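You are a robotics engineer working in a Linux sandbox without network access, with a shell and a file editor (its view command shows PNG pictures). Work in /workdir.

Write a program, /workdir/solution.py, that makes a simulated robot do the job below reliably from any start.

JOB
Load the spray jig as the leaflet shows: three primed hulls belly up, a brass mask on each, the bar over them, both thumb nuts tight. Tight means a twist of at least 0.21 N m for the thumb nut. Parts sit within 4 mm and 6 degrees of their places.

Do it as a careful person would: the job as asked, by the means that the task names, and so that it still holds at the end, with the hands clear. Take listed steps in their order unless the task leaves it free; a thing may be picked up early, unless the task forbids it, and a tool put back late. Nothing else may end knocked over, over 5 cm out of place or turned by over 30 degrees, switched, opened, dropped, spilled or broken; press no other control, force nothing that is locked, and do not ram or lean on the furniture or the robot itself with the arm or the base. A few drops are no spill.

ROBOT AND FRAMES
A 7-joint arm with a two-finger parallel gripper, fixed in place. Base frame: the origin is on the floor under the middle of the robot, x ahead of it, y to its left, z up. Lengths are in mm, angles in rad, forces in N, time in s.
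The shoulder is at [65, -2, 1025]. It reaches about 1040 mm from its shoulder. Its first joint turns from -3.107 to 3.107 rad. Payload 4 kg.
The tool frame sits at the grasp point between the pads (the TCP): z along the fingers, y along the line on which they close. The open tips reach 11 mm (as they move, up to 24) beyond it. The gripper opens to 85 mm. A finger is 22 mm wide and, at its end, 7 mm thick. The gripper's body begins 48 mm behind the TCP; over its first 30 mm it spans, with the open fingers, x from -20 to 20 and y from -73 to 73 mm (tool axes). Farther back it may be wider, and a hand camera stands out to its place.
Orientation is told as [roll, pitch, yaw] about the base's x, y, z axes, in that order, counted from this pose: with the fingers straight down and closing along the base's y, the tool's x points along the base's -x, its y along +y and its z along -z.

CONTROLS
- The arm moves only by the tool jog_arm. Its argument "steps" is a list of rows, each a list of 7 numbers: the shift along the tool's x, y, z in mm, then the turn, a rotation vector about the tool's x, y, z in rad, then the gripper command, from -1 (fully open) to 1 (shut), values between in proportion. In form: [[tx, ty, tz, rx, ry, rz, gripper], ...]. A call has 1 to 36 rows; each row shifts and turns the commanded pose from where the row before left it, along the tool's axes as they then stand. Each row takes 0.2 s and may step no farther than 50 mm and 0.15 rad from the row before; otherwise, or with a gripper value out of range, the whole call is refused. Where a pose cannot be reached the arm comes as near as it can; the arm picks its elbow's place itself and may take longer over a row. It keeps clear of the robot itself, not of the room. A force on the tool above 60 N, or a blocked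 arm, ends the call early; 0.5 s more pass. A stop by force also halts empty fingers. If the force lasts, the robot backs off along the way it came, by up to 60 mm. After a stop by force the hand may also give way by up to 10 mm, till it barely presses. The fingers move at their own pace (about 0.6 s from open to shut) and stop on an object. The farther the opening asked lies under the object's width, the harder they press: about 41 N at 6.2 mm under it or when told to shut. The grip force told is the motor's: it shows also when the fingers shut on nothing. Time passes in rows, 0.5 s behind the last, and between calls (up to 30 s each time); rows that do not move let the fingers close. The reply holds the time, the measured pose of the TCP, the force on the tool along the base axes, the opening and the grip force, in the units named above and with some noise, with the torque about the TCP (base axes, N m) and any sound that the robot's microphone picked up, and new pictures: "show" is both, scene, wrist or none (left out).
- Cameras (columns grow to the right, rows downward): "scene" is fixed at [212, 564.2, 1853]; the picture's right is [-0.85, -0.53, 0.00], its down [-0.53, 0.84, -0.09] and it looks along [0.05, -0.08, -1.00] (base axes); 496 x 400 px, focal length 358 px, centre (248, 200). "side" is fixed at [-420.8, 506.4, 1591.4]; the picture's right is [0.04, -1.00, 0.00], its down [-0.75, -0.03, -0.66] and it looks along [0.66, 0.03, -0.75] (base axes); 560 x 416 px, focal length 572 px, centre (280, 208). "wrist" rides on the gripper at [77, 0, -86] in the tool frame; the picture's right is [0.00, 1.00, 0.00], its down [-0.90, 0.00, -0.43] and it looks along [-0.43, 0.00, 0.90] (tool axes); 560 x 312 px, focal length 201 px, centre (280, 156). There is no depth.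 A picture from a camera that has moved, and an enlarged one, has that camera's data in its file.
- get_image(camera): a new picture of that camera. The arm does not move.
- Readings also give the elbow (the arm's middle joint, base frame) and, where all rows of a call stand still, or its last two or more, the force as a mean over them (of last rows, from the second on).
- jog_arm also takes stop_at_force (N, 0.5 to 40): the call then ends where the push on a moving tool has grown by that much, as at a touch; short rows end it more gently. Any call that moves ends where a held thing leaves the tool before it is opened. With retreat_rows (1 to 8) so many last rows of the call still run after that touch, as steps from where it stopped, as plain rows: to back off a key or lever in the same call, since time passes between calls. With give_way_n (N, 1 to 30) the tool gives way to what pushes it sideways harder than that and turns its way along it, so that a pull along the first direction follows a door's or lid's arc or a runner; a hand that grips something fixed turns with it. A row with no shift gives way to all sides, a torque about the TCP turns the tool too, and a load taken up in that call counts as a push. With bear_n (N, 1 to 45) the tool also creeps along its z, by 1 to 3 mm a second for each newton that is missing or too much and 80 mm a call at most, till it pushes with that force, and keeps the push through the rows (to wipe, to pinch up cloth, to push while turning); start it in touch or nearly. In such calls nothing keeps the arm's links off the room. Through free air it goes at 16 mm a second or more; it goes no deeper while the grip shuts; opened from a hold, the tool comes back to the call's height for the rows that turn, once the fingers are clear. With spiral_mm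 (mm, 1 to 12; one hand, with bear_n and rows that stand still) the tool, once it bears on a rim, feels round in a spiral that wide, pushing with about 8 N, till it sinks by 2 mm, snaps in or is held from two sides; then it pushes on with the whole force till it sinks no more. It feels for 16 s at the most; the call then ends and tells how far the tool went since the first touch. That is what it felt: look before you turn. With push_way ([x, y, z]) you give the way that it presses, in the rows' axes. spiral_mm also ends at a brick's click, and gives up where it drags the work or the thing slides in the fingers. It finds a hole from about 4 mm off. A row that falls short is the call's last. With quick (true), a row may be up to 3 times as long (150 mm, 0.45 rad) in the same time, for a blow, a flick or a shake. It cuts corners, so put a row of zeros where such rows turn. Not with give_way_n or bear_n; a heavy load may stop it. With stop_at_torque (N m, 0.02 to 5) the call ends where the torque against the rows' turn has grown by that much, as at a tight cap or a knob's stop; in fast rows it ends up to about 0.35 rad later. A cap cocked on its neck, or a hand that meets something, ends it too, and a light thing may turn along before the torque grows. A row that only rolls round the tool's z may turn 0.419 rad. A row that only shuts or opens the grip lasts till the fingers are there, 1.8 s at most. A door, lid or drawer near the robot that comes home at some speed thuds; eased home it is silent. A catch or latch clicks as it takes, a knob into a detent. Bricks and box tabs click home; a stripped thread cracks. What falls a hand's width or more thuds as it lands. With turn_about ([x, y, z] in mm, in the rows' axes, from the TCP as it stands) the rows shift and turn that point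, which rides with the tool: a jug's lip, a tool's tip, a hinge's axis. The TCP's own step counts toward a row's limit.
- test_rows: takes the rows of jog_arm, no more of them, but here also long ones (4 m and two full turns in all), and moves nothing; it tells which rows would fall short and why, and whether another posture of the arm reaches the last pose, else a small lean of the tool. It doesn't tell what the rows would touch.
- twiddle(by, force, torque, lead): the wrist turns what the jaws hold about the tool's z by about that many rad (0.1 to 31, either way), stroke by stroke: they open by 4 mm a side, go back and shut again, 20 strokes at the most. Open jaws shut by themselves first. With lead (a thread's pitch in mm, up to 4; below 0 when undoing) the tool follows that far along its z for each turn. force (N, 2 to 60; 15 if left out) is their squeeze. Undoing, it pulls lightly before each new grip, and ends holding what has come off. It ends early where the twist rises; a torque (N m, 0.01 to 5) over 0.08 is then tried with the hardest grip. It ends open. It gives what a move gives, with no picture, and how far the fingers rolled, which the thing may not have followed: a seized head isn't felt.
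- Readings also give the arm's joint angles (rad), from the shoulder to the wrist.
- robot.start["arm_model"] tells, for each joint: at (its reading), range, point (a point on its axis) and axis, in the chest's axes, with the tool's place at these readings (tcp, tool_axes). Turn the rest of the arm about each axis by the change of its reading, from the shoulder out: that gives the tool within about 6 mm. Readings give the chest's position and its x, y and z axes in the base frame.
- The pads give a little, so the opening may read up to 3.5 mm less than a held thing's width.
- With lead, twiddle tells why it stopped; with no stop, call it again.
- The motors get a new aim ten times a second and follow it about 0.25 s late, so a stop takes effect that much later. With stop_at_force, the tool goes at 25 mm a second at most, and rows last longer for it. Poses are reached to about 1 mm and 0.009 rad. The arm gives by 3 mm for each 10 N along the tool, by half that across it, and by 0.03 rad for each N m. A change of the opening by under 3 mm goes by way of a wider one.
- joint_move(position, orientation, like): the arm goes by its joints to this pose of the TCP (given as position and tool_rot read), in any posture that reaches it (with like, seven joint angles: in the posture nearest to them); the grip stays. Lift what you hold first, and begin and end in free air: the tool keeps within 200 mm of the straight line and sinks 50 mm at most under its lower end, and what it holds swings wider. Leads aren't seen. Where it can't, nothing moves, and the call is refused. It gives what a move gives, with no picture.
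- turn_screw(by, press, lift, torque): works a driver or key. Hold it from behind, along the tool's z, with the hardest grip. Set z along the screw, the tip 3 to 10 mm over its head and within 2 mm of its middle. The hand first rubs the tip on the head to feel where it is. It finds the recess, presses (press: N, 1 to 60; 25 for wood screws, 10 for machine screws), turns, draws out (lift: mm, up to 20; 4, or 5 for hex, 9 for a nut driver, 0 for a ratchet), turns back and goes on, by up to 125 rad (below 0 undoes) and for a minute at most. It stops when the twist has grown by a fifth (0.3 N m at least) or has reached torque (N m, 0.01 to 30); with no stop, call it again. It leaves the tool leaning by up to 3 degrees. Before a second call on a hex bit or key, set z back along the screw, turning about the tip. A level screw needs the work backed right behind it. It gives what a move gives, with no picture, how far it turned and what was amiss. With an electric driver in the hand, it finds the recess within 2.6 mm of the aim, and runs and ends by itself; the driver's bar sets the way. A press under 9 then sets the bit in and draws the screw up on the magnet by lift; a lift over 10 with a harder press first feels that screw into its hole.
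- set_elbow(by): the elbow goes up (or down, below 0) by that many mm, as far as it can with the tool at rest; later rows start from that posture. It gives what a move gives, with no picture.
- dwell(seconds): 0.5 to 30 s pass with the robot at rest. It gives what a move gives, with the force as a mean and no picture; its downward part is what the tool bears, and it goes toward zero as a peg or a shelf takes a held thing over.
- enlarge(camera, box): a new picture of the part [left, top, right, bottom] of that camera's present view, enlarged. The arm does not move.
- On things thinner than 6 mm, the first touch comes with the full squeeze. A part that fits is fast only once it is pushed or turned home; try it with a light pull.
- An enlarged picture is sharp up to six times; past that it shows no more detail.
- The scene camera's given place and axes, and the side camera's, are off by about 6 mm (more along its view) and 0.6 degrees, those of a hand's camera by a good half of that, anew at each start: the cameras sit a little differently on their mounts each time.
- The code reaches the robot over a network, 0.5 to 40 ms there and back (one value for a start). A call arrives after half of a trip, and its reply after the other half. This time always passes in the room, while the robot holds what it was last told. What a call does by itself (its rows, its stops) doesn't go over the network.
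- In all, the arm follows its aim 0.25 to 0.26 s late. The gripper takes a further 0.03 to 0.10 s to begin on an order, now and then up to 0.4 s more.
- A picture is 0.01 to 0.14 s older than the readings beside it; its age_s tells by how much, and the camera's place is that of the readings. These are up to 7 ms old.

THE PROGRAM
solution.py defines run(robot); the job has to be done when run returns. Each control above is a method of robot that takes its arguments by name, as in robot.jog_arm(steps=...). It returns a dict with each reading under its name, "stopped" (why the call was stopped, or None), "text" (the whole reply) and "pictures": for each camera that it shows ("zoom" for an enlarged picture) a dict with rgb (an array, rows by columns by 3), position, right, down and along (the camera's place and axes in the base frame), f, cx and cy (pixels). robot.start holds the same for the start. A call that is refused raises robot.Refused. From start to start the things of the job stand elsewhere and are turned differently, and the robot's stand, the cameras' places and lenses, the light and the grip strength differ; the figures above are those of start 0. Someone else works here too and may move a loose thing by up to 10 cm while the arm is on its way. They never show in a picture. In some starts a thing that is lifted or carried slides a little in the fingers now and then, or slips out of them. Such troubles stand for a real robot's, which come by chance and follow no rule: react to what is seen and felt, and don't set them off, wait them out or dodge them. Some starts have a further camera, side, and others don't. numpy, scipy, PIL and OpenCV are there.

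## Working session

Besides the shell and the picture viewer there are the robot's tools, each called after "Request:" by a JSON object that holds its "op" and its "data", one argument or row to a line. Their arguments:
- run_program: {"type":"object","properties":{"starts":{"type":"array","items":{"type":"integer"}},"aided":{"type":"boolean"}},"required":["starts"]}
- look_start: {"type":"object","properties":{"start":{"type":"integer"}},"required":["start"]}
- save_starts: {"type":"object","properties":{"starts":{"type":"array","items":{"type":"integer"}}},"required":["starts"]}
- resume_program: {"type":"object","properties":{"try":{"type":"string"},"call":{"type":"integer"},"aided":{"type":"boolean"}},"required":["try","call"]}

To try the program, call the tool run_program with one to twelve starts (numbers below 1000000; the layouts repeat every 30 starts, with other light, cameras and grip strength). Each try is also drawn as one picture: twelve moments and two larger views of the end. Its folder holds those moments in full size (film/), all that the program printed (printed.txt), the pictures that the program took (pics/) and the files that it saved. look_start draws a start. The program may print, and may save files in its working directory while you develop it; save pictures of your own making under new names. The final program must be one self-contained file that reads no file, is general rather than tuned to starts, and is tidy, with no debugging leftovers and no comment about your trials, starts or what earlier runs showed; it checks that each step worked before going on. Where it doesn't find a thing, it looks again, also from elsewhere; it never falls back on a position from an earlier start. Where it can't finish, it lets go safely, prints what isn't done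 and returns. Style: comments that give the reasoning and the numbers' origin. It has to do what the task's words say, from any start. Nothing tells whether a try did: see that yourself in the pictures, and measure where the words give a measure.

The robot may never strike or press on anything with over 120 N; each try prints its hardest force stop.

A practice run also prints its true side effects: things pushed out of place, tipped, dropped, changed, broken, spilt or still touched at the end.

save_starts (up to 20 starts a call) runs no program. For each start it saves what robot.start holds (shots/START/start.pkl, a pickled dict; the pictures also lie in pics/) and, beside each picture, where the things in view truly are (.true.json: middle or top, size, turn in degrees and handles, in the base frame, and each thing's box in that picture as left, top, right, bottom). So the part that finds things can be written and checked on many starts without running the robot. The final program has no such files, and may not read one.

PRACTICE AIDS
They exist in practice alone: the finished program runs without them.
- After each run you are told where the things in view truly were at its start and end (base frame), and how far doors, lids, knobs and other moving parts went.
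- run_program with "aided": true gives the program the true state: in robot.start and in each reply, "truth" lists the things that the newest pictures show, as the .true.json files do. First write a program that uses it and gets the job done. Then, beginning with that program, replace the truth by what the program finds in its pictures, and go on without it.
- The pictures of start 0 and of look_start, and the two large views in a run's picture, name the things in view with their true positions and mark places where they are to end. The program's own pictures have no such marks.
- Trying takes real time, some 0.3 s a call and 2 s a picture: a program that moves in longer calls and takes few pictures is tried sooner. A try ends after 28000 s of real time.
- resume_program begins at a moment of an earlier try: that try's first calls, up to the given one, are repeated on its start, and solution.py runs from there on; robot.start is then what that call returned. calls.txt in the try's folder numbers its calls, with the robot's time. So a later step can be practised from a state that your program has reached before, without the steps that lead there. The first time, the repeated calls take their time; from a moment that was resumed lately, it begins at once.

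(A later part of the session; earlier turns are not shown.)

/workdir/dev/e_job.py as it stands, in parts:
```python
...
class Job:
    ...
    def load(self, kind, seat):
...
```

```bash
cd /workdir && cat dev/e_job.py dev/z_dev.py
```

```text
# ---------------------------------------------------------------- the job

USUAL_BENCH_HEIGHT = 740.0  # only where the first fit begins; a touch then measures it

# How far over its seat a part first can meet something: the pad's top, the hull's
# belly, the pegs' tops and the stud's top.
ENTRY = {"hull": 5.0, "mask": 13.0, "bar": 23.0, "nut": STUD_TOP - POST_TOP - 10}


class Job:
    def __init__(self, robot):
        self.robot, self.arm = robot, Arm(robot)
        self.wrist = Camera()
        self.first_view = View(robot.start["pictures"]["wrist"], self.wrist)
        self.lens = inverse(self.arm.pose) @ self.first_view.given  # the camera in the tool frame
        self.jig = self.bench = None

    # ------------------------------------------------------------ looking

    def look(self, at=None, margin=12.0):
        """A wrist picture, enlarged around the points `at` if they are given."""
        hand = (self.arm.pose, self.arm.width)
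        if at is not None:
            whole = self.first_view
            whole.given = self.arm.pose @ self.lens
            pixels = whole.project(at)
            size = np.array(whole.rgb.shape[1::-1], float)
            border = margin * whole.scale(np.mean(at, axis=0))
            low, high = np.clip([pixels.min(0) - border, pixels.max(0) + border], 0, size)
            # Past six times an enlargement shows nothing new.
            half = size / 2 * max(np.max((high - low) / size), 1 / 5.5)
            if half[0] < 0.45 * size[0]:
                middle = np.clip((low + high) / 2, half, size - half)
                window = [int(round(v)) for v in np.r_[middle - half, middle + half]]
                return View(self.robot.enlarge(camera="wrist", box=window)["pictures"]["zoom"], self.wrist, hand)
        return View(self.robot.get_image(camera="wrist")["pictures"]["wrist"], self.wrist, hand)

    def over_jig(self, x, y, z, yaw=0.0, lean=0.0):
        return hand_pose(carry(self.jig, [x, y, z]), heading(self.jig) + yaw, lean)

    def find_jig(self):
        """Find the jig roughly; where the arm hides it, swing the hand aside and look again."""
        pictures = self.robot.start["pictures"]
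        for bearing in (0.6, 0.0, 1.2, -0.6, 1.8, None):
            for name in ("side", "scene", "wrist"):
                if name in pictures:
                    camera = Camera()
                    camera.balance(pictures[name]["rgb"])
                    found = spot_jig(View(pictures[name], camera), USUAL_BENCH_HEIGHT)
                    if found and found[0] > 0.6:
                        self.jig = found[1]
                        return
            if bearing is not None:
                self.swing_to(self.lookout(bearing))
                pictures = {name: self.robot.get_image(camera=name)["pictures"][name] for name in pictures}
        raise Trouble("the jig was not found")

    def lookout(self, bearing):
        """A hand pose near the robot and 100 mm higher than the leaflet, looking outward."""
        x, y, _ = self.arm.shoulder + 420 * unit(bearing)
        return hand_pose([x, y, USUAL_BENCH_HEIGHT + LEAFLET.size[2] + 100], bearing, 0.3)

    def swing_to(self, goal):
        """Move high over the bench, around the robot rather than through it."""
        start, end = self.arm.bearing(self.arm.aim), self.arm.bearing(goal)
        vias = [self.lookout((start + end) / 2)] if abs(end - start) > 0.8 else []
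        self.run_path(self.arm.path(vias + [goal], 35.0))

    def calibrate(self):
        """Find the jig, the bench's height and the wrist camera's mount, each to a fraction of a mm."""
        arm = self.arm
        arm.open_to(FULL_OPENING)
        self.swing_to(self.over_jig(-60, 0, 300, 0, 0.3))
        picture = self.robot.get_image(camera="wrist")["pictures"]["wrist"]
        self.wrist.balance(picture["rgb"])
        overview = View(picture, self.wrist, (arm.pose, arm.width))
        self.jig, agreement = fit([overview], JIG, spot_jig(overview, USUAL_BENCH_HEIGHT)[1], reaches=(12, 6, 3, 2))
        # Seen from three sides, a shift of the camera can't pass for a shift of the jig.
        views = []
        for place in ((0, -60, 85, -1.7), (-25, 0, 125, 0), (0, 60, 85, 1.7), (-30, 0, 80, 0)):
            self.go(self.over_jig(*place))
            views.append(self.look(carry(self.jig, JIG.solids[0])))
        self.jig, agreement = fit(views, JIG, self.jig, ON_A_LEVEL, (10, 5, 2.5, 1), calibrate=True)
        # Nor can pictures tell a low bench from a high camera, so the middle pad is touched.
        arm.open_to(0)
        self.go(self.over_jig(0, 0, 70))
        if not arm.move(self.over_jig(0, 0, 15), 3, stop_at_force=3):
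            raise Trouble("the fingers felt no pad on the jig")
        self.jig[2, 3] = arm.pose[2, 3] - tip_reach(0) - PAD_TOP + 0.5
        self.go(self.over_jig(0, 0, 100))
        arm.open_to(FULL_OPENING)
        self.jig, agreement = fit(views, JIG, self.jig, ON_A_LEVEL, (4, 2, 1, 1, 1), calibrate=True)
        dbg("jig", pp(self.jig), round(agreement, 2), (self.wrist.mount * [1, 1, 1, 1000, 1000, 1000]).round(1))
        leaflet, agreement = max((fit([overview], LEAFLET, self.jig @ pose(x, y), reaches=(20, 10, 5, 3))
                                  for x in (90, 120) for y in range(-75, 76, 30)), key=lambda found: found[1])
        dbg("leaflet", pp(inverse(self.jig) @ leaflet), round(agreement, 2))
        self.bench = Bench(arm, self.jig, leaflet)
        self.take_stock(overview)

    def take_stock(self, view):
        """Bring the list of loose parts and the map of bare bench up to date from a wide view."""
        bench = self.bench
        view.hide([carry(bench.leaflet, LEAFLET.solids[0])] + [s for part in bench.fitted for s in part.solids()])
        bench.bare |= bench.plan.draw(view, view.colour("bench")) > 0.9
        bench.loose = [part for part in bench.loose if not is_gone(view, part)]
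        for new in find_parts(view, bench.plan):
            rivals = [part for part in bench.loose if part.overlaps(new)]
            if all(new.sureness > part.sureness - 0.1 for part in rivals):
                if rivals and rivals[0].frame[:3, 0] @ new.frame[:3, 0] < 0:  # keep a hull's nose
                    new.frame = new.frame @ pose(yaw=np.pi)
                bench.loose = [part for part in bench.loose if part not in rivals] + [new]
        dbg("stock", " ".join(p.kind[0] + err(p.kind, p.frame) for p in bench.loose))

    def glance(self, point, distance=380.0, turn=0.0):
        hand = self.bench.viewpoint(point, distance, turn)
        if hand is not None:
            self.arm.open_to(FULL_OPENING)
            self.travel(hand)
            self.take_stock(self.look())

    def survey(self):
        """Look over the bench until every part that is still needed has been seen."""
        needed = Counter(kind for kind, _ in STEPS[len(self.bench.fitted):])
        for x, y in ((10, -300), (10, 300), (200, 320), (200, -320), (-40, 0)):
            self.glance(carry(self.jig, [x, y, 0]))
            if y > 0 and not needed - Counter(part.kind for part in self.bench.loose):
                return

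    def measure(self, part):
        """Measure a loose part from close above. Returns whether it is still about there."""
        view = self.look(carry(part.frame, part.shape.corners), 18)
        frame, agreement = fit([view], part.shape, part.frame, reaches=(10, 5, 2.5, 1, 1))
        if part.kind == "nut":
            frame = pose(*frame[:3, 3], heading(part.frame))
        if part.kind == "hull":
            if nose_evidence(view, frame) < 0:
                frame, agreement = fit([view], HULL, frame @ pose(yaw=np.pi), reaches=(2, 1, 1))
        dbg("measure", part.kind, err(part.kind, frame), round(agreement, 2), round(nose_evidence(view, frame), 2) if part.kind == "hull" else "")
        if likeness(view, part.kind, frame, agreement) < 0.5:
            return False
        part.frame, part.sureness = frame, 1.0
        return True

    def see_held(self, grasp):
        """Measure how a part lies in the fingers."""
        shape, expected = grasp.part.shape, self.arm.pose @ grasp.held
        view = self.look(carry(expected, shape.corners))
        x, y, z = self.arm.pose[:3, :3].T
        ways = np.array([[*x, 0, 0, 0], [*y, 0, 0, 0], [*z, 0, 0, 0], [0, 0, 0, *y], [0, 0, 0, *expected[:3, 2]]]).T
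        frame, agreement = fit([view], shape, expected, ways, (6, 3, 1.5, 1, 1))
        dbg("held 5", fmt(change_between(expected, frame)), round(agreement, 2))
        frame, agreement = fit([view], shape, expected, ON_A_LEVEL, (6, 3, 1.5, 1, 1))
        dbg("held 3", fmt(change_between(expected, frame)), round(agreement, 2), "w", self.arm.width)
        grasp.held = inverse(self.arm.pose) @ frame

    # ------------------------------------------------------------ moving

    def run_path(self, path, **options):
        stopped = self.arm.follow(path, **options)
        if stopped:
            raise Trouble(stopped)

    def go(self, goal, step=35.0):
        self.run_path(self.arm.path([goal], step))

    def travel(self, goal, grasp=None):
        for goals in self.bench.routes(goal, self.arm.width, grasp):
            path = self.arm.path(goals, 25.0 if grasp else 35.0)
            if self.arm.can_follow(path):
                return self.run_path(path)
            dbg("cannot follow", len(goals))
        raise Trouble("no clear way for the hand")

    def at_travel_height(self, place):
        return raised(place, self.jig[2, 3] + TRAVEL - place[2, 3])

    # ------------------------------------------------------------ handling

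    def hover(self, part, hand, opening):
        """Bring the hand over a pose at a part. Returns the part's shift, or None if it is far."""
        before = part.frame
        self.arm.open_to(opening)
        self.travel(raised(hand, TRAVEL))
        if not self.measure(part):
            self.bench.loose.remove(part)
            self.glance(before[:3, 3])
            return None
        if apart(before, part.frame) > 8 or abs(wrap(heading(part.frame) - heading(before))) > 0.1:
            return None
        return part.frame @ inverse(before)

    def pull_round(self, part, first, last):
        shift = self.hover(part, first, 0)
        if shift is not None:
            if not self.arm.steer(shift @ first, 5, stop_at_force=6):
                self.arm.steer(shift @ last, 4, stop_at_force=12)
                self.arm.steer(shift @ pose(*((first - last)[:3, 3] / 6)) @ last, 4)
            self.arm.rise(TRAVEL)
            self.glance(part.frame[:3, 3])

    def approach(self, kind, seat):
        """Bring the hand over a part of this kind. Returns the grasp, freshly measured."""
        bench = self.bench
        for _ in range(10):
            parts = [part for part in bench.loose if part.kind == kind]
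            grasp = bench.choose(parts, seat)
            if grasp:
                dbg("plan", kind, f"D{self.arm.distance(grasp.part.frame):.0f} lean {np.pi - tilt(grasp.hand):.1f} cost {grasp.cost:.1f}", grasp.final)
                shift = self.hover(grasp.part, grasp.hand, grasp.opening)
                if shift is not None:
                    grasp.hand = shift @ grasp.hand
                    return grasp
                continue
            pull = parts and kind == "hull" and bench.pull(parts[0])
            if pull:
                dbg("pull")
                self.pull_round(parts[0], *pull)
            else:
                self.survey()
        raise Trouble(f"no {kind} could be reached")

    def take(self, grasp):
        arm, kind = self.arm, grasp.part.kind
        for height in (12, 0):
            if arm.steer(raised(grasp.hand, height), 5, stop_at_force=6):
                raise Trouble(f"the fingers met something beside the {kind}")
        arm.open_to(0)
        if abs(arm.width - GRIPS[kind][0]) > 4:
            raise Trouble(f"the fingers shut to {arm.width:.0f} mm, which is not the {kind}")
        self.see_held(grasp)
        self.go(raised(arm.aim, TRAVEL), 12)

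    def lower(self, grasp, entry):
        """Bring a held part down on its place till it bears. Returns how far above it stopped."""
        arm = self.arm
        self.travel(self.at_travel_height(grasp.place) @ inverse(grasp.held), grasp)
        self.go(raised(grasp.place, entry + 9) @ inverse(grasp.held), 10)
        self.see_held(grasp)
        for height in (entry + 5, entry + 2):
            arm.steer(raised(grasp.place, height) @ inverse(grasp.held), 3, stop_at_force=4)
        stopped = arm.steer(raised(grasp.place, -4) @ inverse(grasp.held), 2, stop_at_force=4)
        dbg("  down", fmt(change_between(grasp.place, arm.pose @ grasp.held)), str(stopped)[:60])
        return (arm.pose @ grasp.held)[2, 3] - grasp.place[2, 3]

    def let_go(self, grasp):
        arm = self.arm
        arm.open_to(GRIPS[grasp.part.kind][0] + 8)
        arm.rise(TRAVEL, 10)

    def screw_on(self, grasp):
        arm = self.arm
        for _ in range(4):
            reply = arm.note(self.robot.twiddle(by=20, force=15, torque=0.3, lead=1.25))
            arm.aim = arm.pose.copy()
            arm.grip = 1 - 2 * arm.width / FULL_OPENING
            dbg("twiddle", reply["fingers rolled"], reply["stopped"], reply["position"])
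            if reply["stopped"]:
                break
        arm.open_to(0)
        t0, y0 = arm.reply["torque"][2], hand_angles(arm.pose)[0]
        for k in range(6):
            arm.follow([arm.aim @ pose(yaw=0.004 * k) for k in range(6)], stop_at_torque=0.3)
            dbg("   twist", round(arm.reply["torque"][2] - t0, 2), round(hand_angles(arm.pose)[0] - y0, 3), arm.reply["stopped"], arm.joints[6])
            if abs(arm.reply["torque"][2] - t0) > 0.26:
                break

    def load(self, kind, seat):
        for _ in range(6):
            grasp = self.approach(kind, seat)
            part = grasp.part
            try:
                self.take(grasp)
                self.lower(grasp, ENTRY[kind] if grasp.final else 0)
            except Trouble as t:
                dbg("TROUBLE", t, self.arm.width, pp(inverse(self.jig) @ self.arm.pose))
                self.look()
                self.let_go(grasp)
                self.bench.loose.remove(part)
                self.glance((self.arm.pose @ grasp.held)[:3, 3] * [1, 1, 0] + [0, 0, self.jig[2, 3]])
                continue
            if kind == "nut" and grasp.final:
                self.screw_on(grasp)
            self.let_go(grasp)
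            part.frame = grasp.place
            view = self.look(carry(part.frame, part.shape.corners))
            frame, agreement = fit([view], part.shape, part.frame, ON_A_LEVEL, (4, 2, 1, 1))
            dbg("  put", fmt(change_between(part.frame, frame)), round(agreement, 2), err(kind, frame))
            if grasp.final:
                self.bench.loose.remove(part)
                self.bench.fitted.append(part)
                return
        raise Trouble("gave up")


def run(robot):
    job = Job(robot)
    job.find_jig()
    job.calibrate()
    job.survey()
    for kind, seat in STEPS:
        job.load(kind, job.jig @ seat)


# ======== development logging
import pickle, time, traceback
def pp(T): return f"({T[0,3]:.1f},{T[1,3]:.1f},{T[2,3]:.1f} yaw {np.degrees(heading(T)):.1f} tilt {np.degrees(tilt(T)):.1f})"
LOG = {'truth': None, 'r': None}
def dbg(*a): open('dbg.txt', 'a').write(f"[{len(LOG['r'].calls)}] " + ' '.join(map(str, a)) + '\n')
def fmt(c): return '(%.1f %.1f %.1f | %.0f %.0f %.0f)' % (*c[:3], *(np.array(c[3:]) * 1000))
def err(kind, T):
    ts = [t for t in (LOG['truth'] or []) if t['name'].endswith(kind)]
    if not ts: return '?'
    t = min(ts, key=lambda t: np.linalg.norm(T[:2, 3] - t['centre'][:2]))
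    return '%.0f/%.0f' % (np.linalg.norm(T[:2, 3] - t['centre'][:2]), np.degrees(wrap(heading(T) - np.radians(t['yaw']))) if kind != 'nut' else 0)
class Logged:
    def __init__(s, r): s._r = r; s.start = r.start; s.Refused = r.Refused; s.calls = []
    def __getattr__(s, name):
        def call(**k):
            try: out = getattr(s._r, name)(**k)
            except s.Refused as e:
                s.calls.append((name, k, ('refused', str(e)))); raise
            if out.get('truth'): LOG['truth'] = out['truth']
            rec = dict(out); rec['pictures'] = {n: {a: b for a, b in p.items() if a != 'rgb'} for n, p in out.get('pictures', {}).items()}
            s.calls.append((name, k, rec)); return out
        return call
_run = run
def run(robot):
    r = LOG['r'] = Logged(robot); t = time.process_time()
    try: _run(r)
    except Exception: print(traceback.format_exc()[-900:])
    finally:
        pickle.dump((robot.start, r.calls), open('log.pkl', 'wb')); print('cpu', round(time.process_time() - t))
```

```bash
cd /workdir && cat dev/lib.py dev/truth.py tmp/v.py tmp/lg.py; ls runs; cat runs/012_start2/dbg.txt; ls runs/012_start2
```

```text
exec(open('/workdir/dev/a_geom.py').read()+open('/workdir/dev/b_vision.py').read())
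import pickle,json,glob,sys,time
def overlay(v,items,sc=1,hand=True,text=''):
    im=cv2.resize(np.clip(v.rgb[...,::-1],0,255).astype(np.uint8),None,fx=sc,fy=sc,interpolation=cv2.INTER_CUBIC if sc>=1 else cv2.INTER_AREA)
    def poly(P,c):
        h=cv2.convexHull(np.clip((v.project(P)+.5)*sc-.5,-1e4,1e4).astype(np.float32)); cv2.polylines(im,[(h*16).astype(np.int32)],True,c,1,cv2.LINE_AA,4)
    for sh,T in items:
        for P in list(sh.solids)+[m[0] for m in sh.marks]: poly(carry(T,P),(255,0,255))
    if hand and v.hand is not None:
        for P in hand_solids(v.hand[1]): poly(carry(v.hand[0],P),(255,255,0))
    cv2.putText(im,text,(3,14),0,0.5,(0,255,255),1)
    return im
def sheet(ims,cols,name='/workdir/tmp/a.png'):
    H=max(i.shape[0] for i in ims);W=max(i.shape[1] for i in ims)
    M=np.zeros(((len(ims)+cols-1)//cols*H,cols*W,3),np.uint8)
    for k,i in enumerate(ims): M[k//cols*H:k//cols*H+i.shape[0],k%cols*W:k%cols*W+i.shape[1]]=i
    cv2.imwrite(name,M)
def pp(T): return f"({T[0,3]:.1f},{T[1,3]:.1f},{T[2,3]:.1f} yaw {np.degrees(heading(T)):.1f} tilt {np.degrees(tilt(T)):.1f})"
exec(open('/workdir/dev/c_arm.py').read()+open('/workdir/dev/d_plan.py').read())
def load(run,cam=None):
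    """wrist views of a run: list of (call number, View, truth)"""
    d=f'/workdir/runs/{run}'; start,calls=pickle.load(open(d+'/log.pkl','rb')); cam=cam or Camera(); out=[]; last=start
    files=sorted(glob.glob(d+'/pics/*_wrist.png')+glob.glob(d+'/pics/*_zoom.png'),key=lambda f:int(f.split('/')[-1].split('_')[0]))[1:]
    k=0
    for i,(name,args,r) in enumerate(calls):
        if isinstance(r,tuple): continue
        if 'position' in r and 'tool_rot' in r: last=r
        for n,p in r['pictures'].items():
            if n not in('wrist','zoom'): continue
            if k>=len(files): break
            p=dict(p,rgb=cv2.imread(files[k])[...,::-1].copy()); k+=1
            if args.get('camera')!='wrist': continue
            if not out and not hasattr(cam,'set'): cam.balance(p['rgb'])
            T=pose(*last['position']); T[:3,:3]=Rotation.from_euler('xyz',last['tool_rot']).as_matrix()*[-1,1,-1]
            out.append((i+1,View(p,cam,(T,last['width'])),r.get('truth')))
    return out
import json,glob,numpy as np
def truth(i):
    T={}
    for f in glob.glob(f'/workdir/shots/{i}/pics/*.true.json'):
        for t in json.load(open(f))['things']: T[(t['name'],tuple(t['centre']))]=t
    return list(T.values())
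import sys; sys.path.insert(0,'dev')
from lib import *
L=load(sys.argv[1]); want=list(map(int,sys.argv[3:]))
print([l[0] for l in L])
sheet([overlay(v,[],1.0,False,str(n)) for n,v,t in L if n in want],int(sys.argv[2]))
import pickle,sys,numpy as np
start,calls=pickle.load(open(f'runs/{sys.argv[1]}/log.pkl','rb'))
a,b=int(sys.argv[2]),int(sys.argv[3])
for i,(n,k,r) in list(enumerate(calls,1))[a-1:b]:
    if isinstance(r,tuple): print(i,n,r); continue
    if n=='test_rows': print(i,n,len(k['steps']),r['text'][:300].replace('\n',' | ')); continue
    if 'position' in r: print(i,n,len(k.get('steps',[])),r['t'],r['position'],np.round(r['tool_rot'],2),np.round(r['joint angles'],2),r['width'],r['ft_force'],(r['stopped'] or '')[:150],r['text'].split('chest axes')[1].split('\n',1)[1:] if not r['stopped'] else '')
    else: print(i,n)
003_start0
004_start0
005_start0
006_start0
007_start0
008_start1
008_start13
008_start2
008_start21
008_start7
008_start9
009_start16
010_start16
011_start16
012_start1
012_start14
012_start2
012_start3
[16] jig (565.9,184.2,740.0 yaw 45.0 tilt 0.0) 0.96 [ 0.   1.5 -1.3  2.9 -1.3 -3.4]
[16] leaflet (118.5,3.4,0.0 yaw 0.0 tilt 0.0) 0.59
[16] stock b2/0 n1/0 n1/0 m2/-0 h2/1 m1/180 h0/1
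[20] stock n1/0 h2/1 h0/1 n1/0 m1/-0 b2/0 m1/-180
[24] stock n1/0 m1/-0 m1/-180 h1/0 h1/0 b2/0 n1/0
[28] stock n1/0 m1/-0 b2/0 h1/0 h1/-0 n1/0 h1/-1 m3/-180
[32] stock n1/0 b2/0 h1/0 h1/-0 n1/0 h1/-1 m1/180 m2/-0 m2/-180
[36] stock h1/-0 h1/-1 m1/180 b2/0 n1/0 n2/0 h2/0 m2/-0 m1/-180
[36] plan hull D517 lean 0.0 cost 0.7 True
[40] measure hull 1/0 0.99 1.22
[43] TROUBLE the fingers shut to 0 mm, which is not the hull 0.1 (30.0,333.1,25.4 yaw 1.6 tilt 179.7)
[50] stock h1/-0 m1/180 n1/0 m2/-0 m1/-180 h1/1 n1/0 b2/0 h0/-180
[50] plan hull D593 lean 0.0 cost 0.7 True
[54] measure hull 1/0 0.99 1.3
[54] plan hull D594 lean 0.0 cost 0.7 True
[58] measure hull 1/0 0.99 1.26
[62] held 5 (-0.3 0.3 0.0 | -0 -30 2) 0.98
[62] held 3 (-0.8 0.3 -0.0 | -0 0 1) 0.99 w 41.1
[67] held 5 (0.8 0.3 -0.4 | -0 -27 2) 0.97
[67] held 3 (0.5 0.4 0.0 | -0 0 -2) 0.98 w 40.8
[70]   down (0.1 0.1 0.5 | -0 3 -0) stopped in row 7: the force on the tool changed by as much a
[73]   put (0.1 -0.3 0.0 | 0 0 2) 0.99 1/0
[73] plan hull D403 lean 0.0 cost 0.2 True
[77] measure hull 1/0 0.99 1.17
[81] held 5 (-0.5 -0.2 1.1 | 0 -4 1) 0.98
[81] held 3 (-0.8 -0.2 0.0 | 0 0 1) 0.87 w 40.9
[86] held 5 (0.7 1.2 3.2 | 1 75 -22) 0.82
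[86] held 3 (0.6 0.6 -0.0 | -0 0 -3) 0.84 w 40.9
[89]   down (0.6 0.1 -0.4 | -0 -2 3) stopped in row 7: the force on the tool changed by as much a
[92]   put (0.7 -0.0 0.0 | 0 0 4) 0.99 1/0
[92] plan hull D713 lean 0.0 cost 2.2 True
[96] measure hull 0/-0 1.0 0.99
[100] held 5 (-0.4 -0.4 0.0 | 0 -20 -3) 1.0
[100] held 3 (-0.7 -0.5 0.0 | -0 -0 -3) 0.98 w 41.2
[105] held 5 (1.4 1.1 -0.2 | 0 -21 0) 0.96
[105] held 3 (1.2 1.2 -0.0 | -0 0 -1) 0.96 w 41.2
[108]   down (0.4 0.5 -0.2 | -0 -1 3) stopped in row 7: the force on the tool changed by as much a
[111]   put (0.7 -0.2 0.0 | 0 0 4) 1.0 1/0
[111] plan mask D608 lean 0.0 cost 0.0 True
[115] measure mask 1/-180 0.81 
[119] held 5 (1.2 -0.5 1.6 | 34 -46 -11) 0.99
[119] held 3 (1.2 -0.8 0.0 | -0 -0 -6) 0.95 w 12.2
[124] held 5 (0.3 6.4 -15.5 | -30 42 9) 0.81
[124] held 3 (-0.5 2.7 -0.0 | -0 0 2) 0.57 w 12.2
[127]   down (-0.0 -0.2 4.4 | -6 -1 -0) stopped in row 8: the force on the tool changed by as much a
[130]   put (-0.1 -1.0 0.0 | 0 0 15) 0.51 1/180
[130] plan mask D713 lean 0.1 cost 1.0 True
[134] measure mask 1/0 0.72 
[138] held 5 (1.2 0.0 -4.0 | -12 24 1) 0.87
[138] held 3 (1.1 -0.5 0.0 | 0 0 -14) 0.88 w 12.2
[139] TROUBLE stopped in row 7: the held thing left the tool; the commanded pose is now the measured one 0.1 (22.7,-265.4,112.9 yaw -43.4 tilt 174.2)
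[146] stock m1/180 n1/0 m1/-0 n1/0 b3/0
[146] plan mask D715 lean 0.1 cost 1.0 True
[150] measure mask 0/0 0.78 
[151] TROUBLE the fingers met something beside the mask 27.6 (27.9,-265.8,60.7 yaw -43.5 tilt 173.8)
[158] stock m1/180 n1/0 m1/-0 n1/0 b3/0
[158] plan mask D715 lean 0.1 cost 1.0 True
[162] measure mask 1/0 0.75 
[166] held 5 (1.5 -0.1 -3.7 | -31 52 21) 0.88
[166] held 3 (1.6 -0.4 -0.0 | 0 0 0) 0.84 w 11.8
[171] held 5 (-0.3 4.9 -14.7 | 6 -10 -4) 0.86
[171] held 3 (-0.7 1.4 0.0 | -0 0 -21) 0.56 w 11.8
[174]   down (-0.2 -0.4 3.9 | -0 0 1) stopped in row 9: the force on the tool changed by as much a
[177]   put (-1.1 0.6 0.0 | -0 0 -43) 0.79 1/-2
[177] plan mask D853 lean 1.0 cost 10.9 False
[181] measure mask 1/-180 0.95 
[185] held 5 (0.5 0.2 -0.2 | 1 -1 -9) 0.98
[185] held 3 (0.7 0.3 -0.0 | -0 0 -9) 0.98 w 12.0
[190] held 5 (-3.7 -1.8 -6.4 | -16 30 -51) 0.98
[190] held 3 (0.0 -0.9 0.0 | -0 -0 -59) 0.84 w 12.0
[193]   down (0.3 -0.5 1.0 | -1 -1 -3) stopped in row 3: the force on the tool changed by as much a
[196]   put (-0.4 0.5 0.0 | 0 0 20) 1.0 0/-180
[196] plan mask D647 lean 0.0 cost 0.0 True
[200] measure mask 1/-180 0.99 
[204] held 5 (0.9 0.7 -0.7 | 31 -9 -6) 0.91
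[204] held 3 (1.0 -0.2 0.0 | 0 0 -3) 0.93 w 11.9
[209] held 5 (-0.2 1.7 -1.3 | -6 2 3) 0.98
[209] held 3 (0.1 1.2 -0.0 | -0 0 4) 0.89 w 11.9
[212]   down (-0.3 -0.2 0.1 | -2 3 1) stopped in row 10: the force on the tool changed by as much 
[215]   put (-0.9 0.8 0.0 | 0 0 25) 0.7 1/-179
[215] plan bar D416 lean 0.0 cost 0.3 True
[219] measure bar 1/0 0.99 
[223] held 5 (1.0 -0.8 -1.0 | -0 3 -1) 0.98
[223] held 3 (0.9 -0.8 0.0 | -0 -0 -2) 1.0 w 25.9
[228] held 5 (0.1 0.1 -0.8 | 0 -2 0) 1.0
[228] held 3 (-0.1 0.0 -0.0 | 0 -0 -0) 0.97 w 25.9
[231]   down (0.1 0.0 17.9 | 4 0 1) stopped in row 6: the force on the tool changed by as much a
[234]   put (0.1 0.1 0.0 | 0 0 4) 0.87 0/0
[234] plan nut D638 lean 0.0 cost 0.0 True
[238] measure nut 0/0 0.92 
[242] held 5 (0.2 0.4 0.2 | -16 -16 -73) 0.9
[242] held 3 (-0.1 0.8 0.0 | 0 0 -19) 0.91 w 27.9
[247] held 5 (0.9 -0.8 0.8 | -21 -23 -16) 0.99
[247] held 3 (0.2 -0.1 0.0 | 0 -0 -10) 0.99 w 27.9
[250]   down (-0.0 0.1 6.9 | -5 2 -0) stopped in row 5: the force on the tool changed by as much a
[251] twiddle 17.977 None [647.6, 101.7, 816.6]
[252] twiddle 15.882 None [647.9, 102.0, 813.7]
[253] twiddle 3.927 the twist at the wrist rose to the torque asked for [647.7, 101.7, 813.6]
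[255]    twist 0.31 -0.011 None -0.051
[258]   put (-0.2 0.0 0.0 | 0 0 -38) 1.0 0/0
[258] plan nut D512 lean 0.0 cost 0.0 True
[262] measure nut 0/0 0.87 
[266] held 5 (-3.1 -1.9 -3.9 | -6 8 119) 0.9
[266] held 3 (-0.4 -0.1 0.0 | 0 -1 252) 0.9 w 28.2
[271] held 5 (0.1 0.3 -0.7 | 9 -27 -8) 0.99
[271] held 3 (0.3 0.4 -0.0 | 0 0 162) 0.97 w 28.2
[274]   down (-0.0 0.1 7.8 | -5 1 -1) stopped in row 4: the force on the tool changed by as much a
[275] twiddle 17.628 None [483.6, 265.6, 816.8]
[276] twiddle 15.708 None [483.4, 265.7, 814.5]
[277] twiddle 4.276 the twist at the wrist rose to the torque asked for [483.7, 266.0, 814.0]
[279]    twist 0.08 -0.01 None -0.478
[280]    twist 0.25 -0.033 None -0.497
[281]    twist 0.15 -0.048 None -0.51
[282]    twist -0.1 -0.057 stopped in row 3: the torque grew by the amount asked; the commanded pose is now the measured one -0.52
[283]    twist 0.12 -0.066 stopped in row 6: the torque grew by the amount asked; the commanded pose is now the measured one -0.527
[284]    twist 0.07 -0.082 None -0.541
[287]   put (0.1 -0.1 0.0 | 0 0 46) 0.98 0/0
calls.txt
dbg.txt
film
film.png
log.pkl
pics
printed.txt
solution.py
```

```bash
cd /workdir && timeout 100 python3 tmp/v.py 012_start2 3 119 124 130 166 171 177 204 209 215
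```

```text
[3, 5, 7, 9, 11, 20, 24, 28, 32, 36, 40, 44, 50, 54, 58, 62, 67, 73, 77, 81, 86, 92, 96, 100, 105, 111, 115, 119, 124, 130, 134, 138, 140, 146, 150, 152, 158, 162, 166, 171, 177, 181, 185, 190, 196, 200, 204, 209, 215, 219, 223, 228, 234, 238, 242, 247, 258, 262, 266, 271, 287]
```

View /workdir/tmp/a.png

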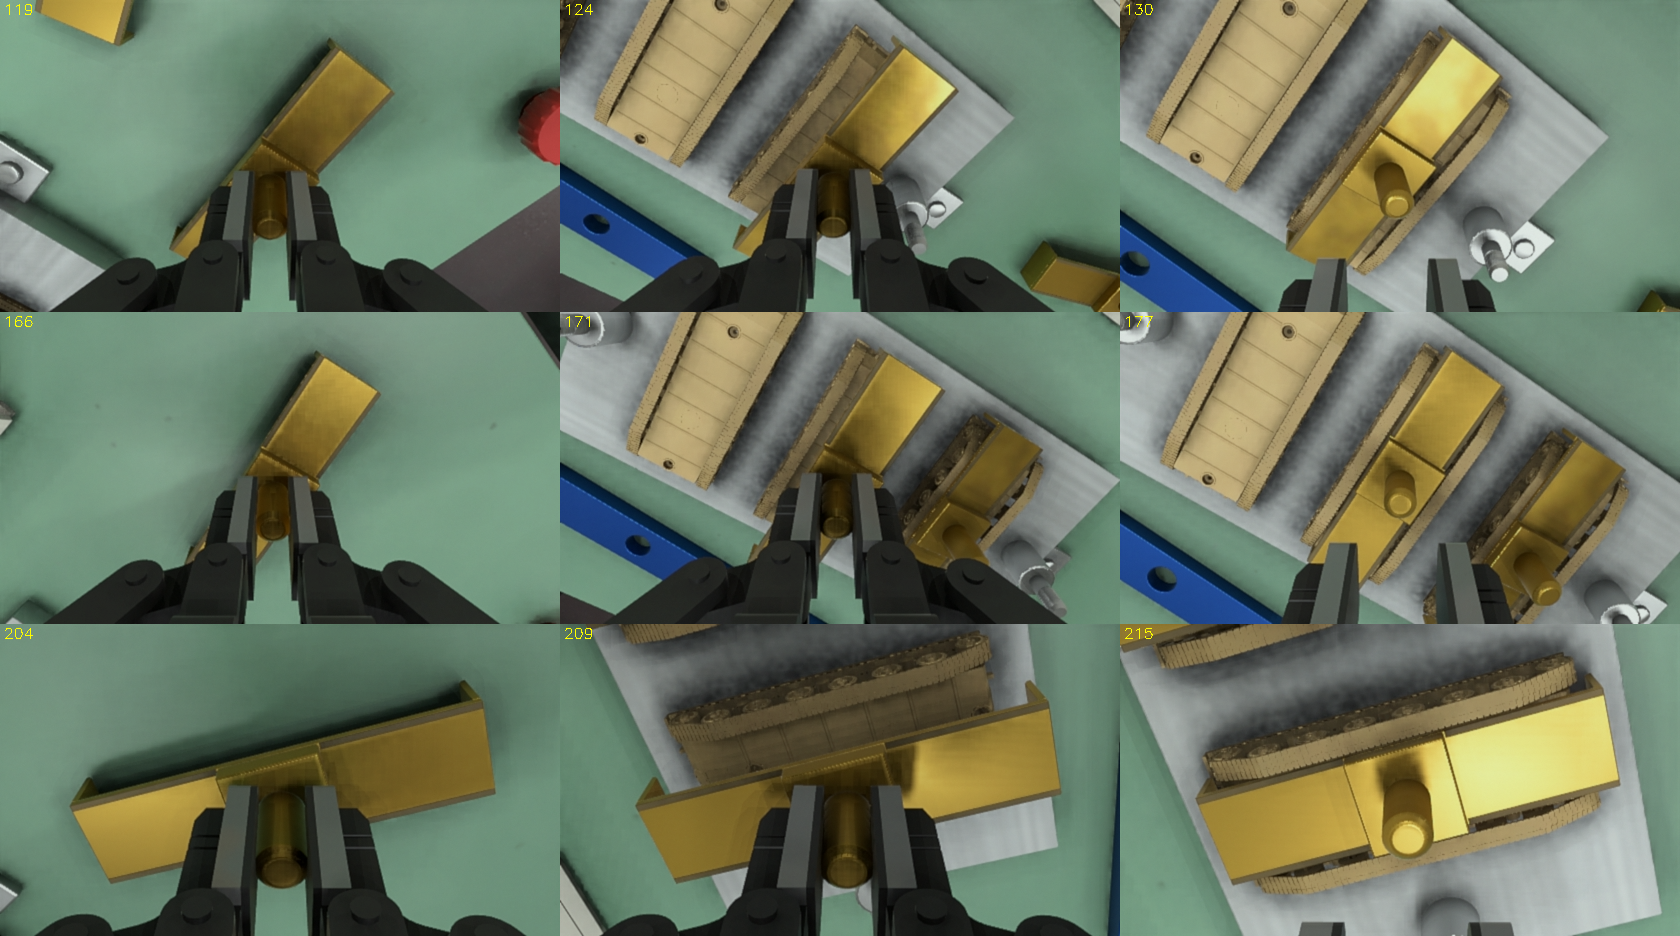

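```bash
cd /workdir && python3 - <<'E'
import pickle,numpy as np
start,calls=pickle.load(open('runs/012_start2/log.pkl','rb'))
for i in (149,151,229,230,231,232,126,127):
    n,k,r=calls[i-1]
    print(i,n,len(k.get('steps',[])),{a:b for a,b in k.items() if a!='steps'},r['position'],r['ft_force'],r['torque'],r['stopped'])
print(calls[150][2]['text'])
print(calls[252][2]['text'])
print([k for k in calls[252][2]])
E
```

```text
149 jog_arm 10 {} [776.7, 15.9, 857.8] [0.1, 0.8, -0.1] [0.0, -0.02, 0.02] None
151 jog_arm 15 {'stop_at_force': 6} [773.6, 16.1, 800.7] [0.8, 0.1, 0.2] [-0.02, -0.02, -0.02] None
229 jog_arm 5 {'stop_at_force': 4} [565.5, 183.4, 826.8] [-0.3, 0.2, -2.4] [-0.02, 0.0, 0.0] None
230 jog_arm 4 {'stop_at_force': 4} [566.6, 183.2, 824.2] [0.3, 0.2, -0.9] [0.0, -0.01, 0.01] None
231 jog_arm 18 {'stop_at_force': 4} [565.9, 183.2, 817.1] [0.6, 0.7, -1.7] [0.05, 0.01, -0.06] stopped in row 6: the force on the tool changed by as much as was asked; the commanded pose now lies on the row's line, as far along as the tool got
232 jog_arm 1 {} [566.8, 182.4, 817.1] [0.3, -0.1, -0.2] [0.02, -0.04, 0.01] None
126 jog_arm 4 {'stop_at_force': 4} [611.6, 138.8, 815.4] [-0.2, 0.4, -1.9] [0.01, -0.01, 0.02] None
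127 jog_arm 13 {'stop_at_force': 4} [611.8, 139.5, 804.6] [0.2, 0.7, 1.1] [0.0, 0.03, -0.05] stopped in row 8: the force on the tool changed by as much as was asked; the commanded pose now lies on the row's line, as far along as the tool got
t: 259.6
position: [773.6, 16.1, 800.7]
tool_rot: [0.0, 0.108, -3.116]
ft_force: [0.8, 0.1, 0.2]
mean force: [-0.06, 0.0, -0.05]
torque: [-0.02, -0.02, -0.02]
width: 27.6
grip_force: 0.1
joint angles: [0.038, 1.131, 0.058, 0.747, -0.059, 1.157, 0.03]
elbow: [443.7, 8.2, 1200.8]
joints allow a turn about the tool's z of: [3.316, -3.316]
chest position: [0.1, -0.1, 1024.8]
chest axes: [[1.0, 0.0, 0.0], [0.0, 1.0, 0.0], [0.0, 0.0, 1.0]]
t: 583.1
position: [647.7, 101.7, 813.6]
tool_rot: [0.007, -0.005, 0.653]
ft_force: [-0.5, -0.1, -0.3]
mean force: [-0.02, 0.2, -0.07]
torque: [-0.01, 0.01, -0.02]
width: 41.4
grip_force: 0.0
joint angles: [-0.237, 1.103, -0.955, 1.206, -2.271, -1.239, -0.042]
elbow: [417.6, -94.4, 1215.4]
chest position: [0.1, -0.1, 1024.8]
chest axes: [[1.0, 0.0, 0.0], [0.0, 1.0, 0.0], [0.0, 0.0, 1.0]]
fingers rolled: 3.927
strokes: 4
stopped: the twist at the wrist rose to the torque asked for
['stopped', 'text', 't', 'position', 'tool_rot', 'ft_force', 'mean force', 'torque', 'width', 'grip_force', 'joint angles', 'elbow', 'chest position', 'chest axes', 'fingers rolled', 'strokes', 'truth', 'pictures']
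```

```bash
cd /workdir && grep -n "twiddle" runs/012_start2/calls.txt | head; cat > solution.py <<'E'
import numpy as np
def run(robot):
    def nut():
        r=robot.get_image(camera='wrist'); p=np.array(last['position'])
        ts=[t for t in r['truth'] if t['name'].endswith('nut')]
        t=min(ts,key=lambda t:np.linalg.norm(np.array(t['centre'])-p)); return t['yaw'],t['centre'][2]
    last=robot.start
    print({k:v for k,v in min([t for t in robot.get_image(camera='wrist')['truth'] if t['name'].endswith('nut')],key=lambda t:-t['centre'][2]).items()})
    print('nut',nut())
    last=robot.jog_arm(steps=[[0,0,0,0,0,0,1]])
    for k in range(12):
        T=[robot.dwell(seconds=0.5)['torque'][2] for _ in range(6)]
        print(k,round(last['tool_rot'][2],3),np.round(T,2),round(np.mean(T),2),last['ft_force'],nut(),last.get('sound'))
        if abs(np.mean(T))>0.5: break
        last=robot.jog_arm(steps=[[0,0,0,0,0,0.01,1]]*3)
    robot.jog_arm(steps=[[0,0,0,0,0,0,0]])
    robot.jog_arm(steps=[[0,0,-20,0,0,0,0]]*3)
E
```

```text
251:251 474.3 s twiddle
252:252 546.8 s twiddle
253:253 583.1 s twiddle
275:275 680.3 s twiddle
276:276 750.9 s twiddle
277:277 787.4 s twiddle
```

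Request:
{"op": "resume_program", "data": {
  "try": "012_start2",
  "call": 277,
  "aided": true
}}

```text
start 2: the program ran to its end; ended at 721 s after 101 calls; force stops 0; side effects: none; picture: runs/013_start2/film.png
truly, at the start (base frame, mm): primed hull middle [276.0, 339.0, 749.0], turned 107.0 degrees; brass belly mask middle [666.0, -24.0, 761.0], turned -39.0 degrees; primed hull middle [343.0, 431.0, 749.0], turned 46.0 degrees; brass belly mask middle [771.0, 12.0, 761.0], turned 154.0 degrees; primed hull middle [480.0, 574.0, 749.0], turned -151.0 degrees; brass belly mask middle [898.0, 158.0, 761.0], turned 35.0 degrees; clamp bar middle [444.0, 153.0, 745.0], turned 128.0 degrees; thumb nut middle [403.0, 379.0, 749.0], turned 11.0 degrees; thumb nut middle [684.0, -130.0, 749.0], turned 98.0 degrees; side slide middle [174.0, 469.0, 750.0], turned -40.0 degrees; side slide middle [270.0, 564.0, 750.0], turned -49.0 degrees; spray jig leaflet middle [717.0, 335.0, 873.0], turned -45.0 degrees; hull core insert middle [138.0, 555.0, 756.0], turned 129.0 degrees
truly, at the end (base frame, mm): primed hull middle [566.0, 185.0, 761.0], turned 45.0 degrees; brass belly mask middle [612.0, 137.0, 774.0], turned 45.0 degrees; primed hull middle [613.0, 138.0, 761.0], turned 45.0 degrees; brass belly mask middle [565.0, 184.0, 774.0], turned -135.0 degrees; primed hull middle [520.0, 231.0, 761.0], turned 45.0 degrees; brass belly mask middle [519.0, 230.0, 774.0], turned -135.0 degrees; clamp bar middle [566.0, 184.0, 778.0], turned 135.0 degrees; thumb nut middle [403.0, 379.0, 749.0], turned 11.0 degrees; thumb nut middle [648.0, 102.0, 792.0], turned 166.0 degrees; spray jig leaflet middle [721.0, 340.0, 873.0], turned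 -44.0 degrees
{'name': 'thumb nut', 'centre': [648.0, 102.0, 792.0], 'size': [28.0, 28.0, 18.0], 'yaw': 166.0, 'tilt': 0, 'foot_top_z': [783.0, 801.0]}
nut (166.0, 792.0)
0 -0.021 [ 0.01 -0.02  0.03  0.01  0.01  0.01] 0.01 [-0.3, 0.1, 0.3] (166.0, 792.0) None
1 -0.051 [ 0.02  0.02  0.03  0.    0.03 -0.01] 0.02 [-0.7, -0.3, -0.6] (166.0, 792.0) None
2 -0.082 [ 0.02 -0.04  0.01 -0.01  0.01  0.02] 0.0 [0.4, 0.2, -0.4] (166.0, 792.0) None
3 -0.108 [ 0.01  0.02  0.   -0.02  0.01  0.04] 0.01 [-1.2, -0.6, 0.0] (166.0, 792.0) None
4 -0.142 [0.01 0.   0.03 0.04 0.01 0.  ] 0.02 [-0.2, -0.6, -0.5] (166.0, 792.0) None
5 -0.168 [ 0.03  0.01  0.03  0.03  0.   -0.02] 0.01 [0.0, 0.3, -0.2] (166.0, 792.0) None
6 -0.197 [ 0.01 -0.02  0.01  0.01  0.   -0.02] -0.0 [0.4, -0.2, 0.8] (166.0, 792.0) None
7 -0.23 [ 0.   -0.02 -0.02 -0.02  0.   -0.03] -0.02 [1.0, -1.0, 0.2] (166.0, 792.0) None
8 -0.257 [-0.03  0.01  0.01 -0.01  0.01  0.  ] -0.0 [0.3, 1.0, 0.4] (166.0, 792.0) None
9 -0.288 [ 0.03 -0.01 -0.02  0.    0.    0.01] 0.0 [-0.5, 0.0, 0.4] (166.0, 792.0) None
10 -0.318 [ 0.01 -0.01  0.    0.01 -0.03 -0.01] -0.0 [0.5, 0.9, 0.3] (166.0, 792.0) None
11 -0.349 [-0.03  0.01  0.02 -0.02  0.02  0.01] 0.0 [-0.1, 0.6, -0.4] (166.0, 792.0) None
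```

```bash
cd /workdir && head -5 runs/013_start2/calls.txt; wc -l runs/013_start2/calls.txt; sed -n '255,280p' runs/012_start2/calls.txt; grep -n -i "nut" runs/012_start2/dbg.txt | head -3
```

```text
1 3.2 s jog_arm
2 8.3 s jog_arm
3 8.4 s get_image
4 15.3 s jog_arm
5 15.3 s enlarge
378 runs/013_start2/calls.txt
255 587.3 s jog_arm
256 588.2 s jog_arm
257 591.0 s jog_arm
258 591.0 s enlarge
259 593.4 s jog_arm
260 593.5 s test_rows
261 599.5 s jog_arm
262 599.5 s enlarge
263 603.1 s jog_arm
264 604.9 s jog_arm
265 606.2 s jog_arm
266 606.2 s enlarge
267 608.8 s jog_arm
268 608.9 s test_rows
269 611.2 s jog_arm
270 612.5 s jog_arm
271 612.5 s enlarge
272 614.2 s jog_arm
273 615.6 s jog_arm
274 616.9 s jog_arm
275 680.3 s twiddle
276 750.9 s twiddle
277 787.4 s twiddle
278 788.3 s jog_arm
279 790.8 s jog_arm
280 793.0 s jog_arm
89:[234] plan nut D638 lean 0.0 cost 0.0 True
90:[238] measure nut 0/0 0.92 
101:[258] plan nut D512 lean 0.0 cost 0.0 True
```

View /workdir/runs/013_start2/film.png

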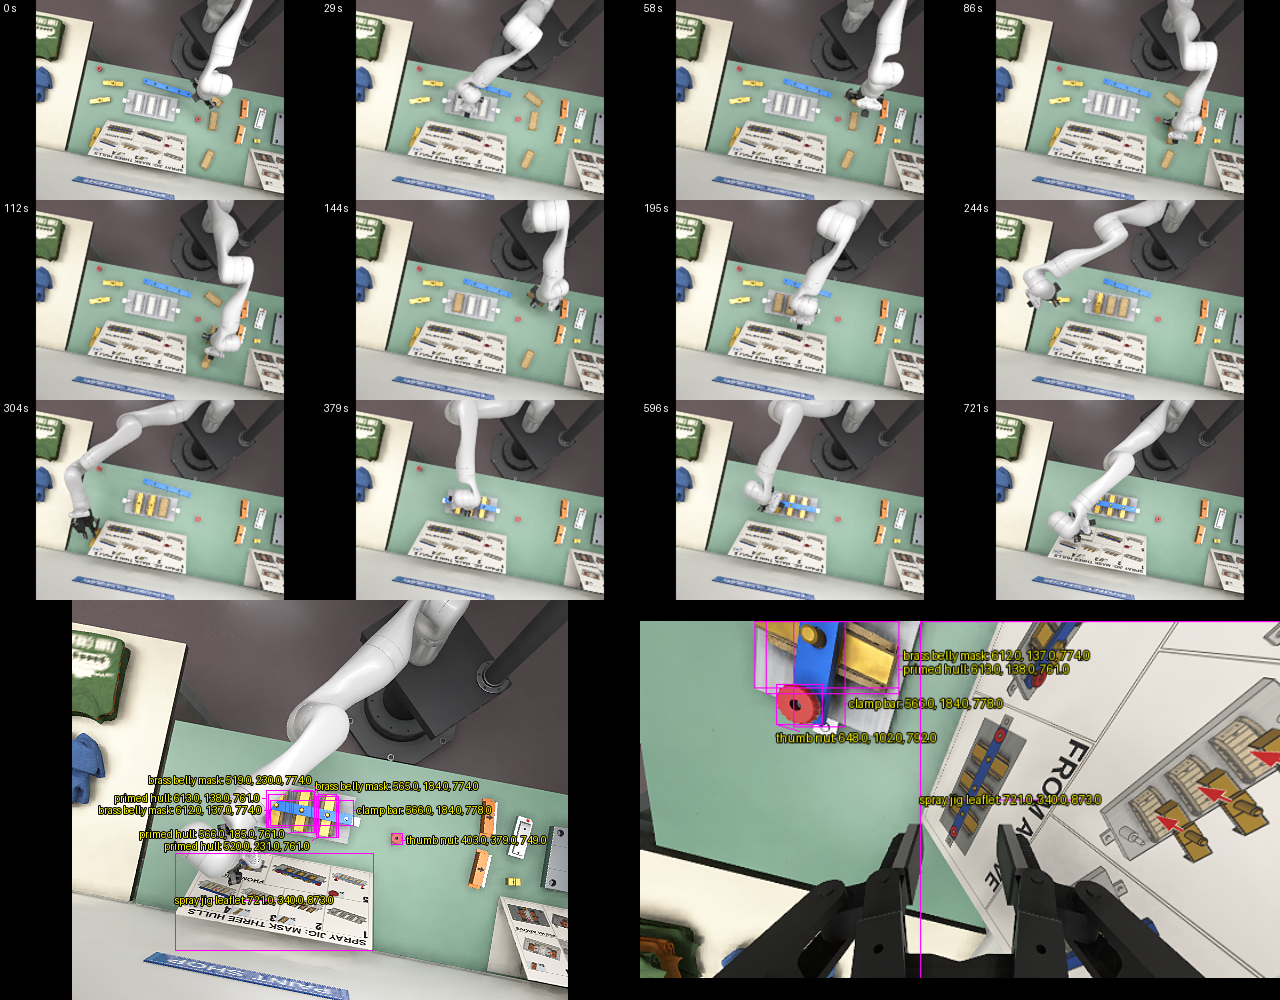

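```bash
cd /workdir && cat > solution.py <<'E'
import numpy as np
def run(robot):
    def nut():
        r=robot.get_image(camera='wrist'); p=np.array(last['position'])
        ts=[t for t in r['truth'] if t['name'].endswith('nut')]
        t=min(ts,key=lambda t:np.linalg.norm(np.array(t['centre'])-p)); return t['yaw'],t['centre'][2]
    last=robot.start
    n=0
    for k in range(7):
        last=robot.twiddle(by=20,force=15,torque=0.3,lead=1.25)
        print(last['fingers rolled'],last['strokes'],last['stopped'],nut(),last['position'])
        n+=bool(last['stopped'])
        if n==3: break
    last=robot.jog_arm(steps=[[0,0,0,0,0,0,1]])
    for k in range(14):
        T=[robot.dwell(seconds=0.5)['torque'][2] for _ in range(6)]
        print(k,round(last['tool_rot'][2],3),np.round(T,2),round(np.mean(T),2),last['ft_force'],nut(),last.get('sound'))
        if abs(np.mean(T))>0.55: break
        last=robot.jog_arm(steps=[[0,0,0,0,0,0.005,1]]*3)
    robot.jog_arm(steps=[[0,0,0,0,0,0,0]])
    robot.jog_arm(steps=[[0,0,-20,0,0,0,0]]*3)
E
```

```text
(no output)
```

Request:
{"op": "resume_program", "data": {
  "try": "012_start2",
  "call": 250,
  "aided": true
}}

```text
start 2: the program ran to its end; ended at 724 s after 125 calls; force stops 0; side effects: none; picture: runs/014_start2/film.png
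truly, at the start (base frame, mm): primed hull middle [276.0, 339.0, 749.0], turned 107.0 degrees; brass belly mask middle [666.0, -24.0, 761.0], turned -39.0 degrees; primed hull middle [343.0, 431.0, 749.0], turned 46.0 degrees; brass belly mask middle [771.0, 12.0, 761.0], turned 154.0 degrees; primed hull middle [480.0, 574.0, 749.0], turned -151.0 degrees; brass belly mask middle [898.0, 158.0, 761.0], turned 35.0 degrees; clamp bar middle [444.0, 153.0, 745.0], turned 128.0 degrees; thumb nut middle [403.0, 379.0, 749.0], turned 11.0 degrees; thumb nut middle [684.0, -130.0, 749.0], turned 98.0 degrees; side slide middle [174.0, 469.0, 750.0], turned -40.0 degrees; side slide middle [270.0, 564.0, 750.0], turned -49.0 degrees; spray jig leaflet middle [717.0, 335.0, 873.0], turned -45.0 degrees; hull core insert middle [138.0, 555.0, 756.0], turned 129.0 degrees
truly, at the end (base frame, mm): primed hull middle [567.0, 185.0, 761.0], turned 45.0 degrees; brass belly mask middle [612.0, 137.0, 774.0], turned 45.0 degrees; primed hull middle [613.0, 138.0, 761.0], turned 45.0 degrees; brass belly mask middle [566.0, 184.0, 774.0], turned -136.0 degrees; primed hull middle [520.0, 231.0, 761.0], turned 45.0 degrees; brass belly mask middle [519.0, 230.0, 774.0], turned -135.0 degrees; clamp bar middle [566.0, 184.0, 778.0], turned 135.0 degrees; thumb nut middle [403.0, 379.0, 749.0], turned 11.0 degrees; thumb nut middle [648.0, 102.0, 792.0], turned 177.0 degrees; spray jig leaflet middle [717.0, 335.0, 873.0], turned -45.0 degrees
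17.977 6 None (159.0, 797.0) [647.9, 101.7, 820.6]
15.882 6 None (-32.0, 794.0) [647.0, 101.3, 816.9]
8.308 5 the twist at the wrist rose to the torque asked for (-168.0, 792.0) [647.0, 101.6, 815.5]
0.017 2 the twist at the wrist rose to the torque asked for (-174.0, 792.0) [646.8, 102.0, 815.5]
0.017 2 the twist at the wrist rose to the torque asked for (-177.0, 792.0) [646.7, 102.6, 815.7]
0 -0.723 [-0.12  0.09  0.07 -0.08 -0.03  0.01] -0.01 [0.2, 0.6, 0.0] (-177.0, 792.0) None
1 -0.731 [ 0.22  0.07  0.01 -0.03  0.01 -0.08] 0.03 [0.2, -0.1, -0.8] (-177.0, 792.0) None
2 -0.743 [0.22 0.11 0.22 0.12 0.16 0.06] 0.15 [-0.3, 0.8, 0.3] (-177.0, 792.0) None
3 -0.759 [0.25 0.21 0.03 0.15 0.16 0.1 ] 0.15 [0.7, 0.0, 0.0] (-178.0, 792.0) None
4 -0.773 [0.16 0.15 0.18 0.16 0.15 0.21] 0.17 [-0.4, -1.7, 1.3] (-178.0, 792.0) None
5 -0.787 [0.22 0.25 0.22 0.16 0.19 0.12] 0.19 [0.7, 1.5, -0.4] (-178.0, 792.0) None
6 -0.801 [0.2  0.17 0.19 0.06 0.08 0.04] 0.12 [-0.6, -1.3, 1.6] (-179.0, 792.0) None
7 -0.815 [0.2  0.09 0.17 0.13 0.22 0.26] 0.18 [-0.1, -1.2, 0.6] (-179.0, 792.0) None
8 -0.829 [0.35 0.12 0.17 0.24 0.23 0.21] 0.22 [1.4, 0.8, 0.1] (-180.0, 792.0) None
9 -0.845 [0.35 0.13 0.29 0.07 0.27 0.07] 0.2 [0.0, -1.4, 1.0] (180.0, 792.0) None
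10 -0.86 [0.24 0.31 0.16 0.18 0.22 0.12] 0.2 [1.1, 0.9, 0.2] (179.0, 792.0) None
11 -0.876 [0.38 0.25 0.17 0.16 0.25 0.24] 0.24 [0.1, -0.4, 1.3] (178.0, 792.0) None
12 -0.89 [0.21 0.14 0.18 0.25 0.24 0.14] 0.19 [0.9, 0.1, 1.1] (178.0, 792.0) None
13 -0.904 [0.3  0.16 0.18 0.26 0.26 0.25] 0.24 [-0.2, -0.4, 1.7] (177.0, 792.0) None
```

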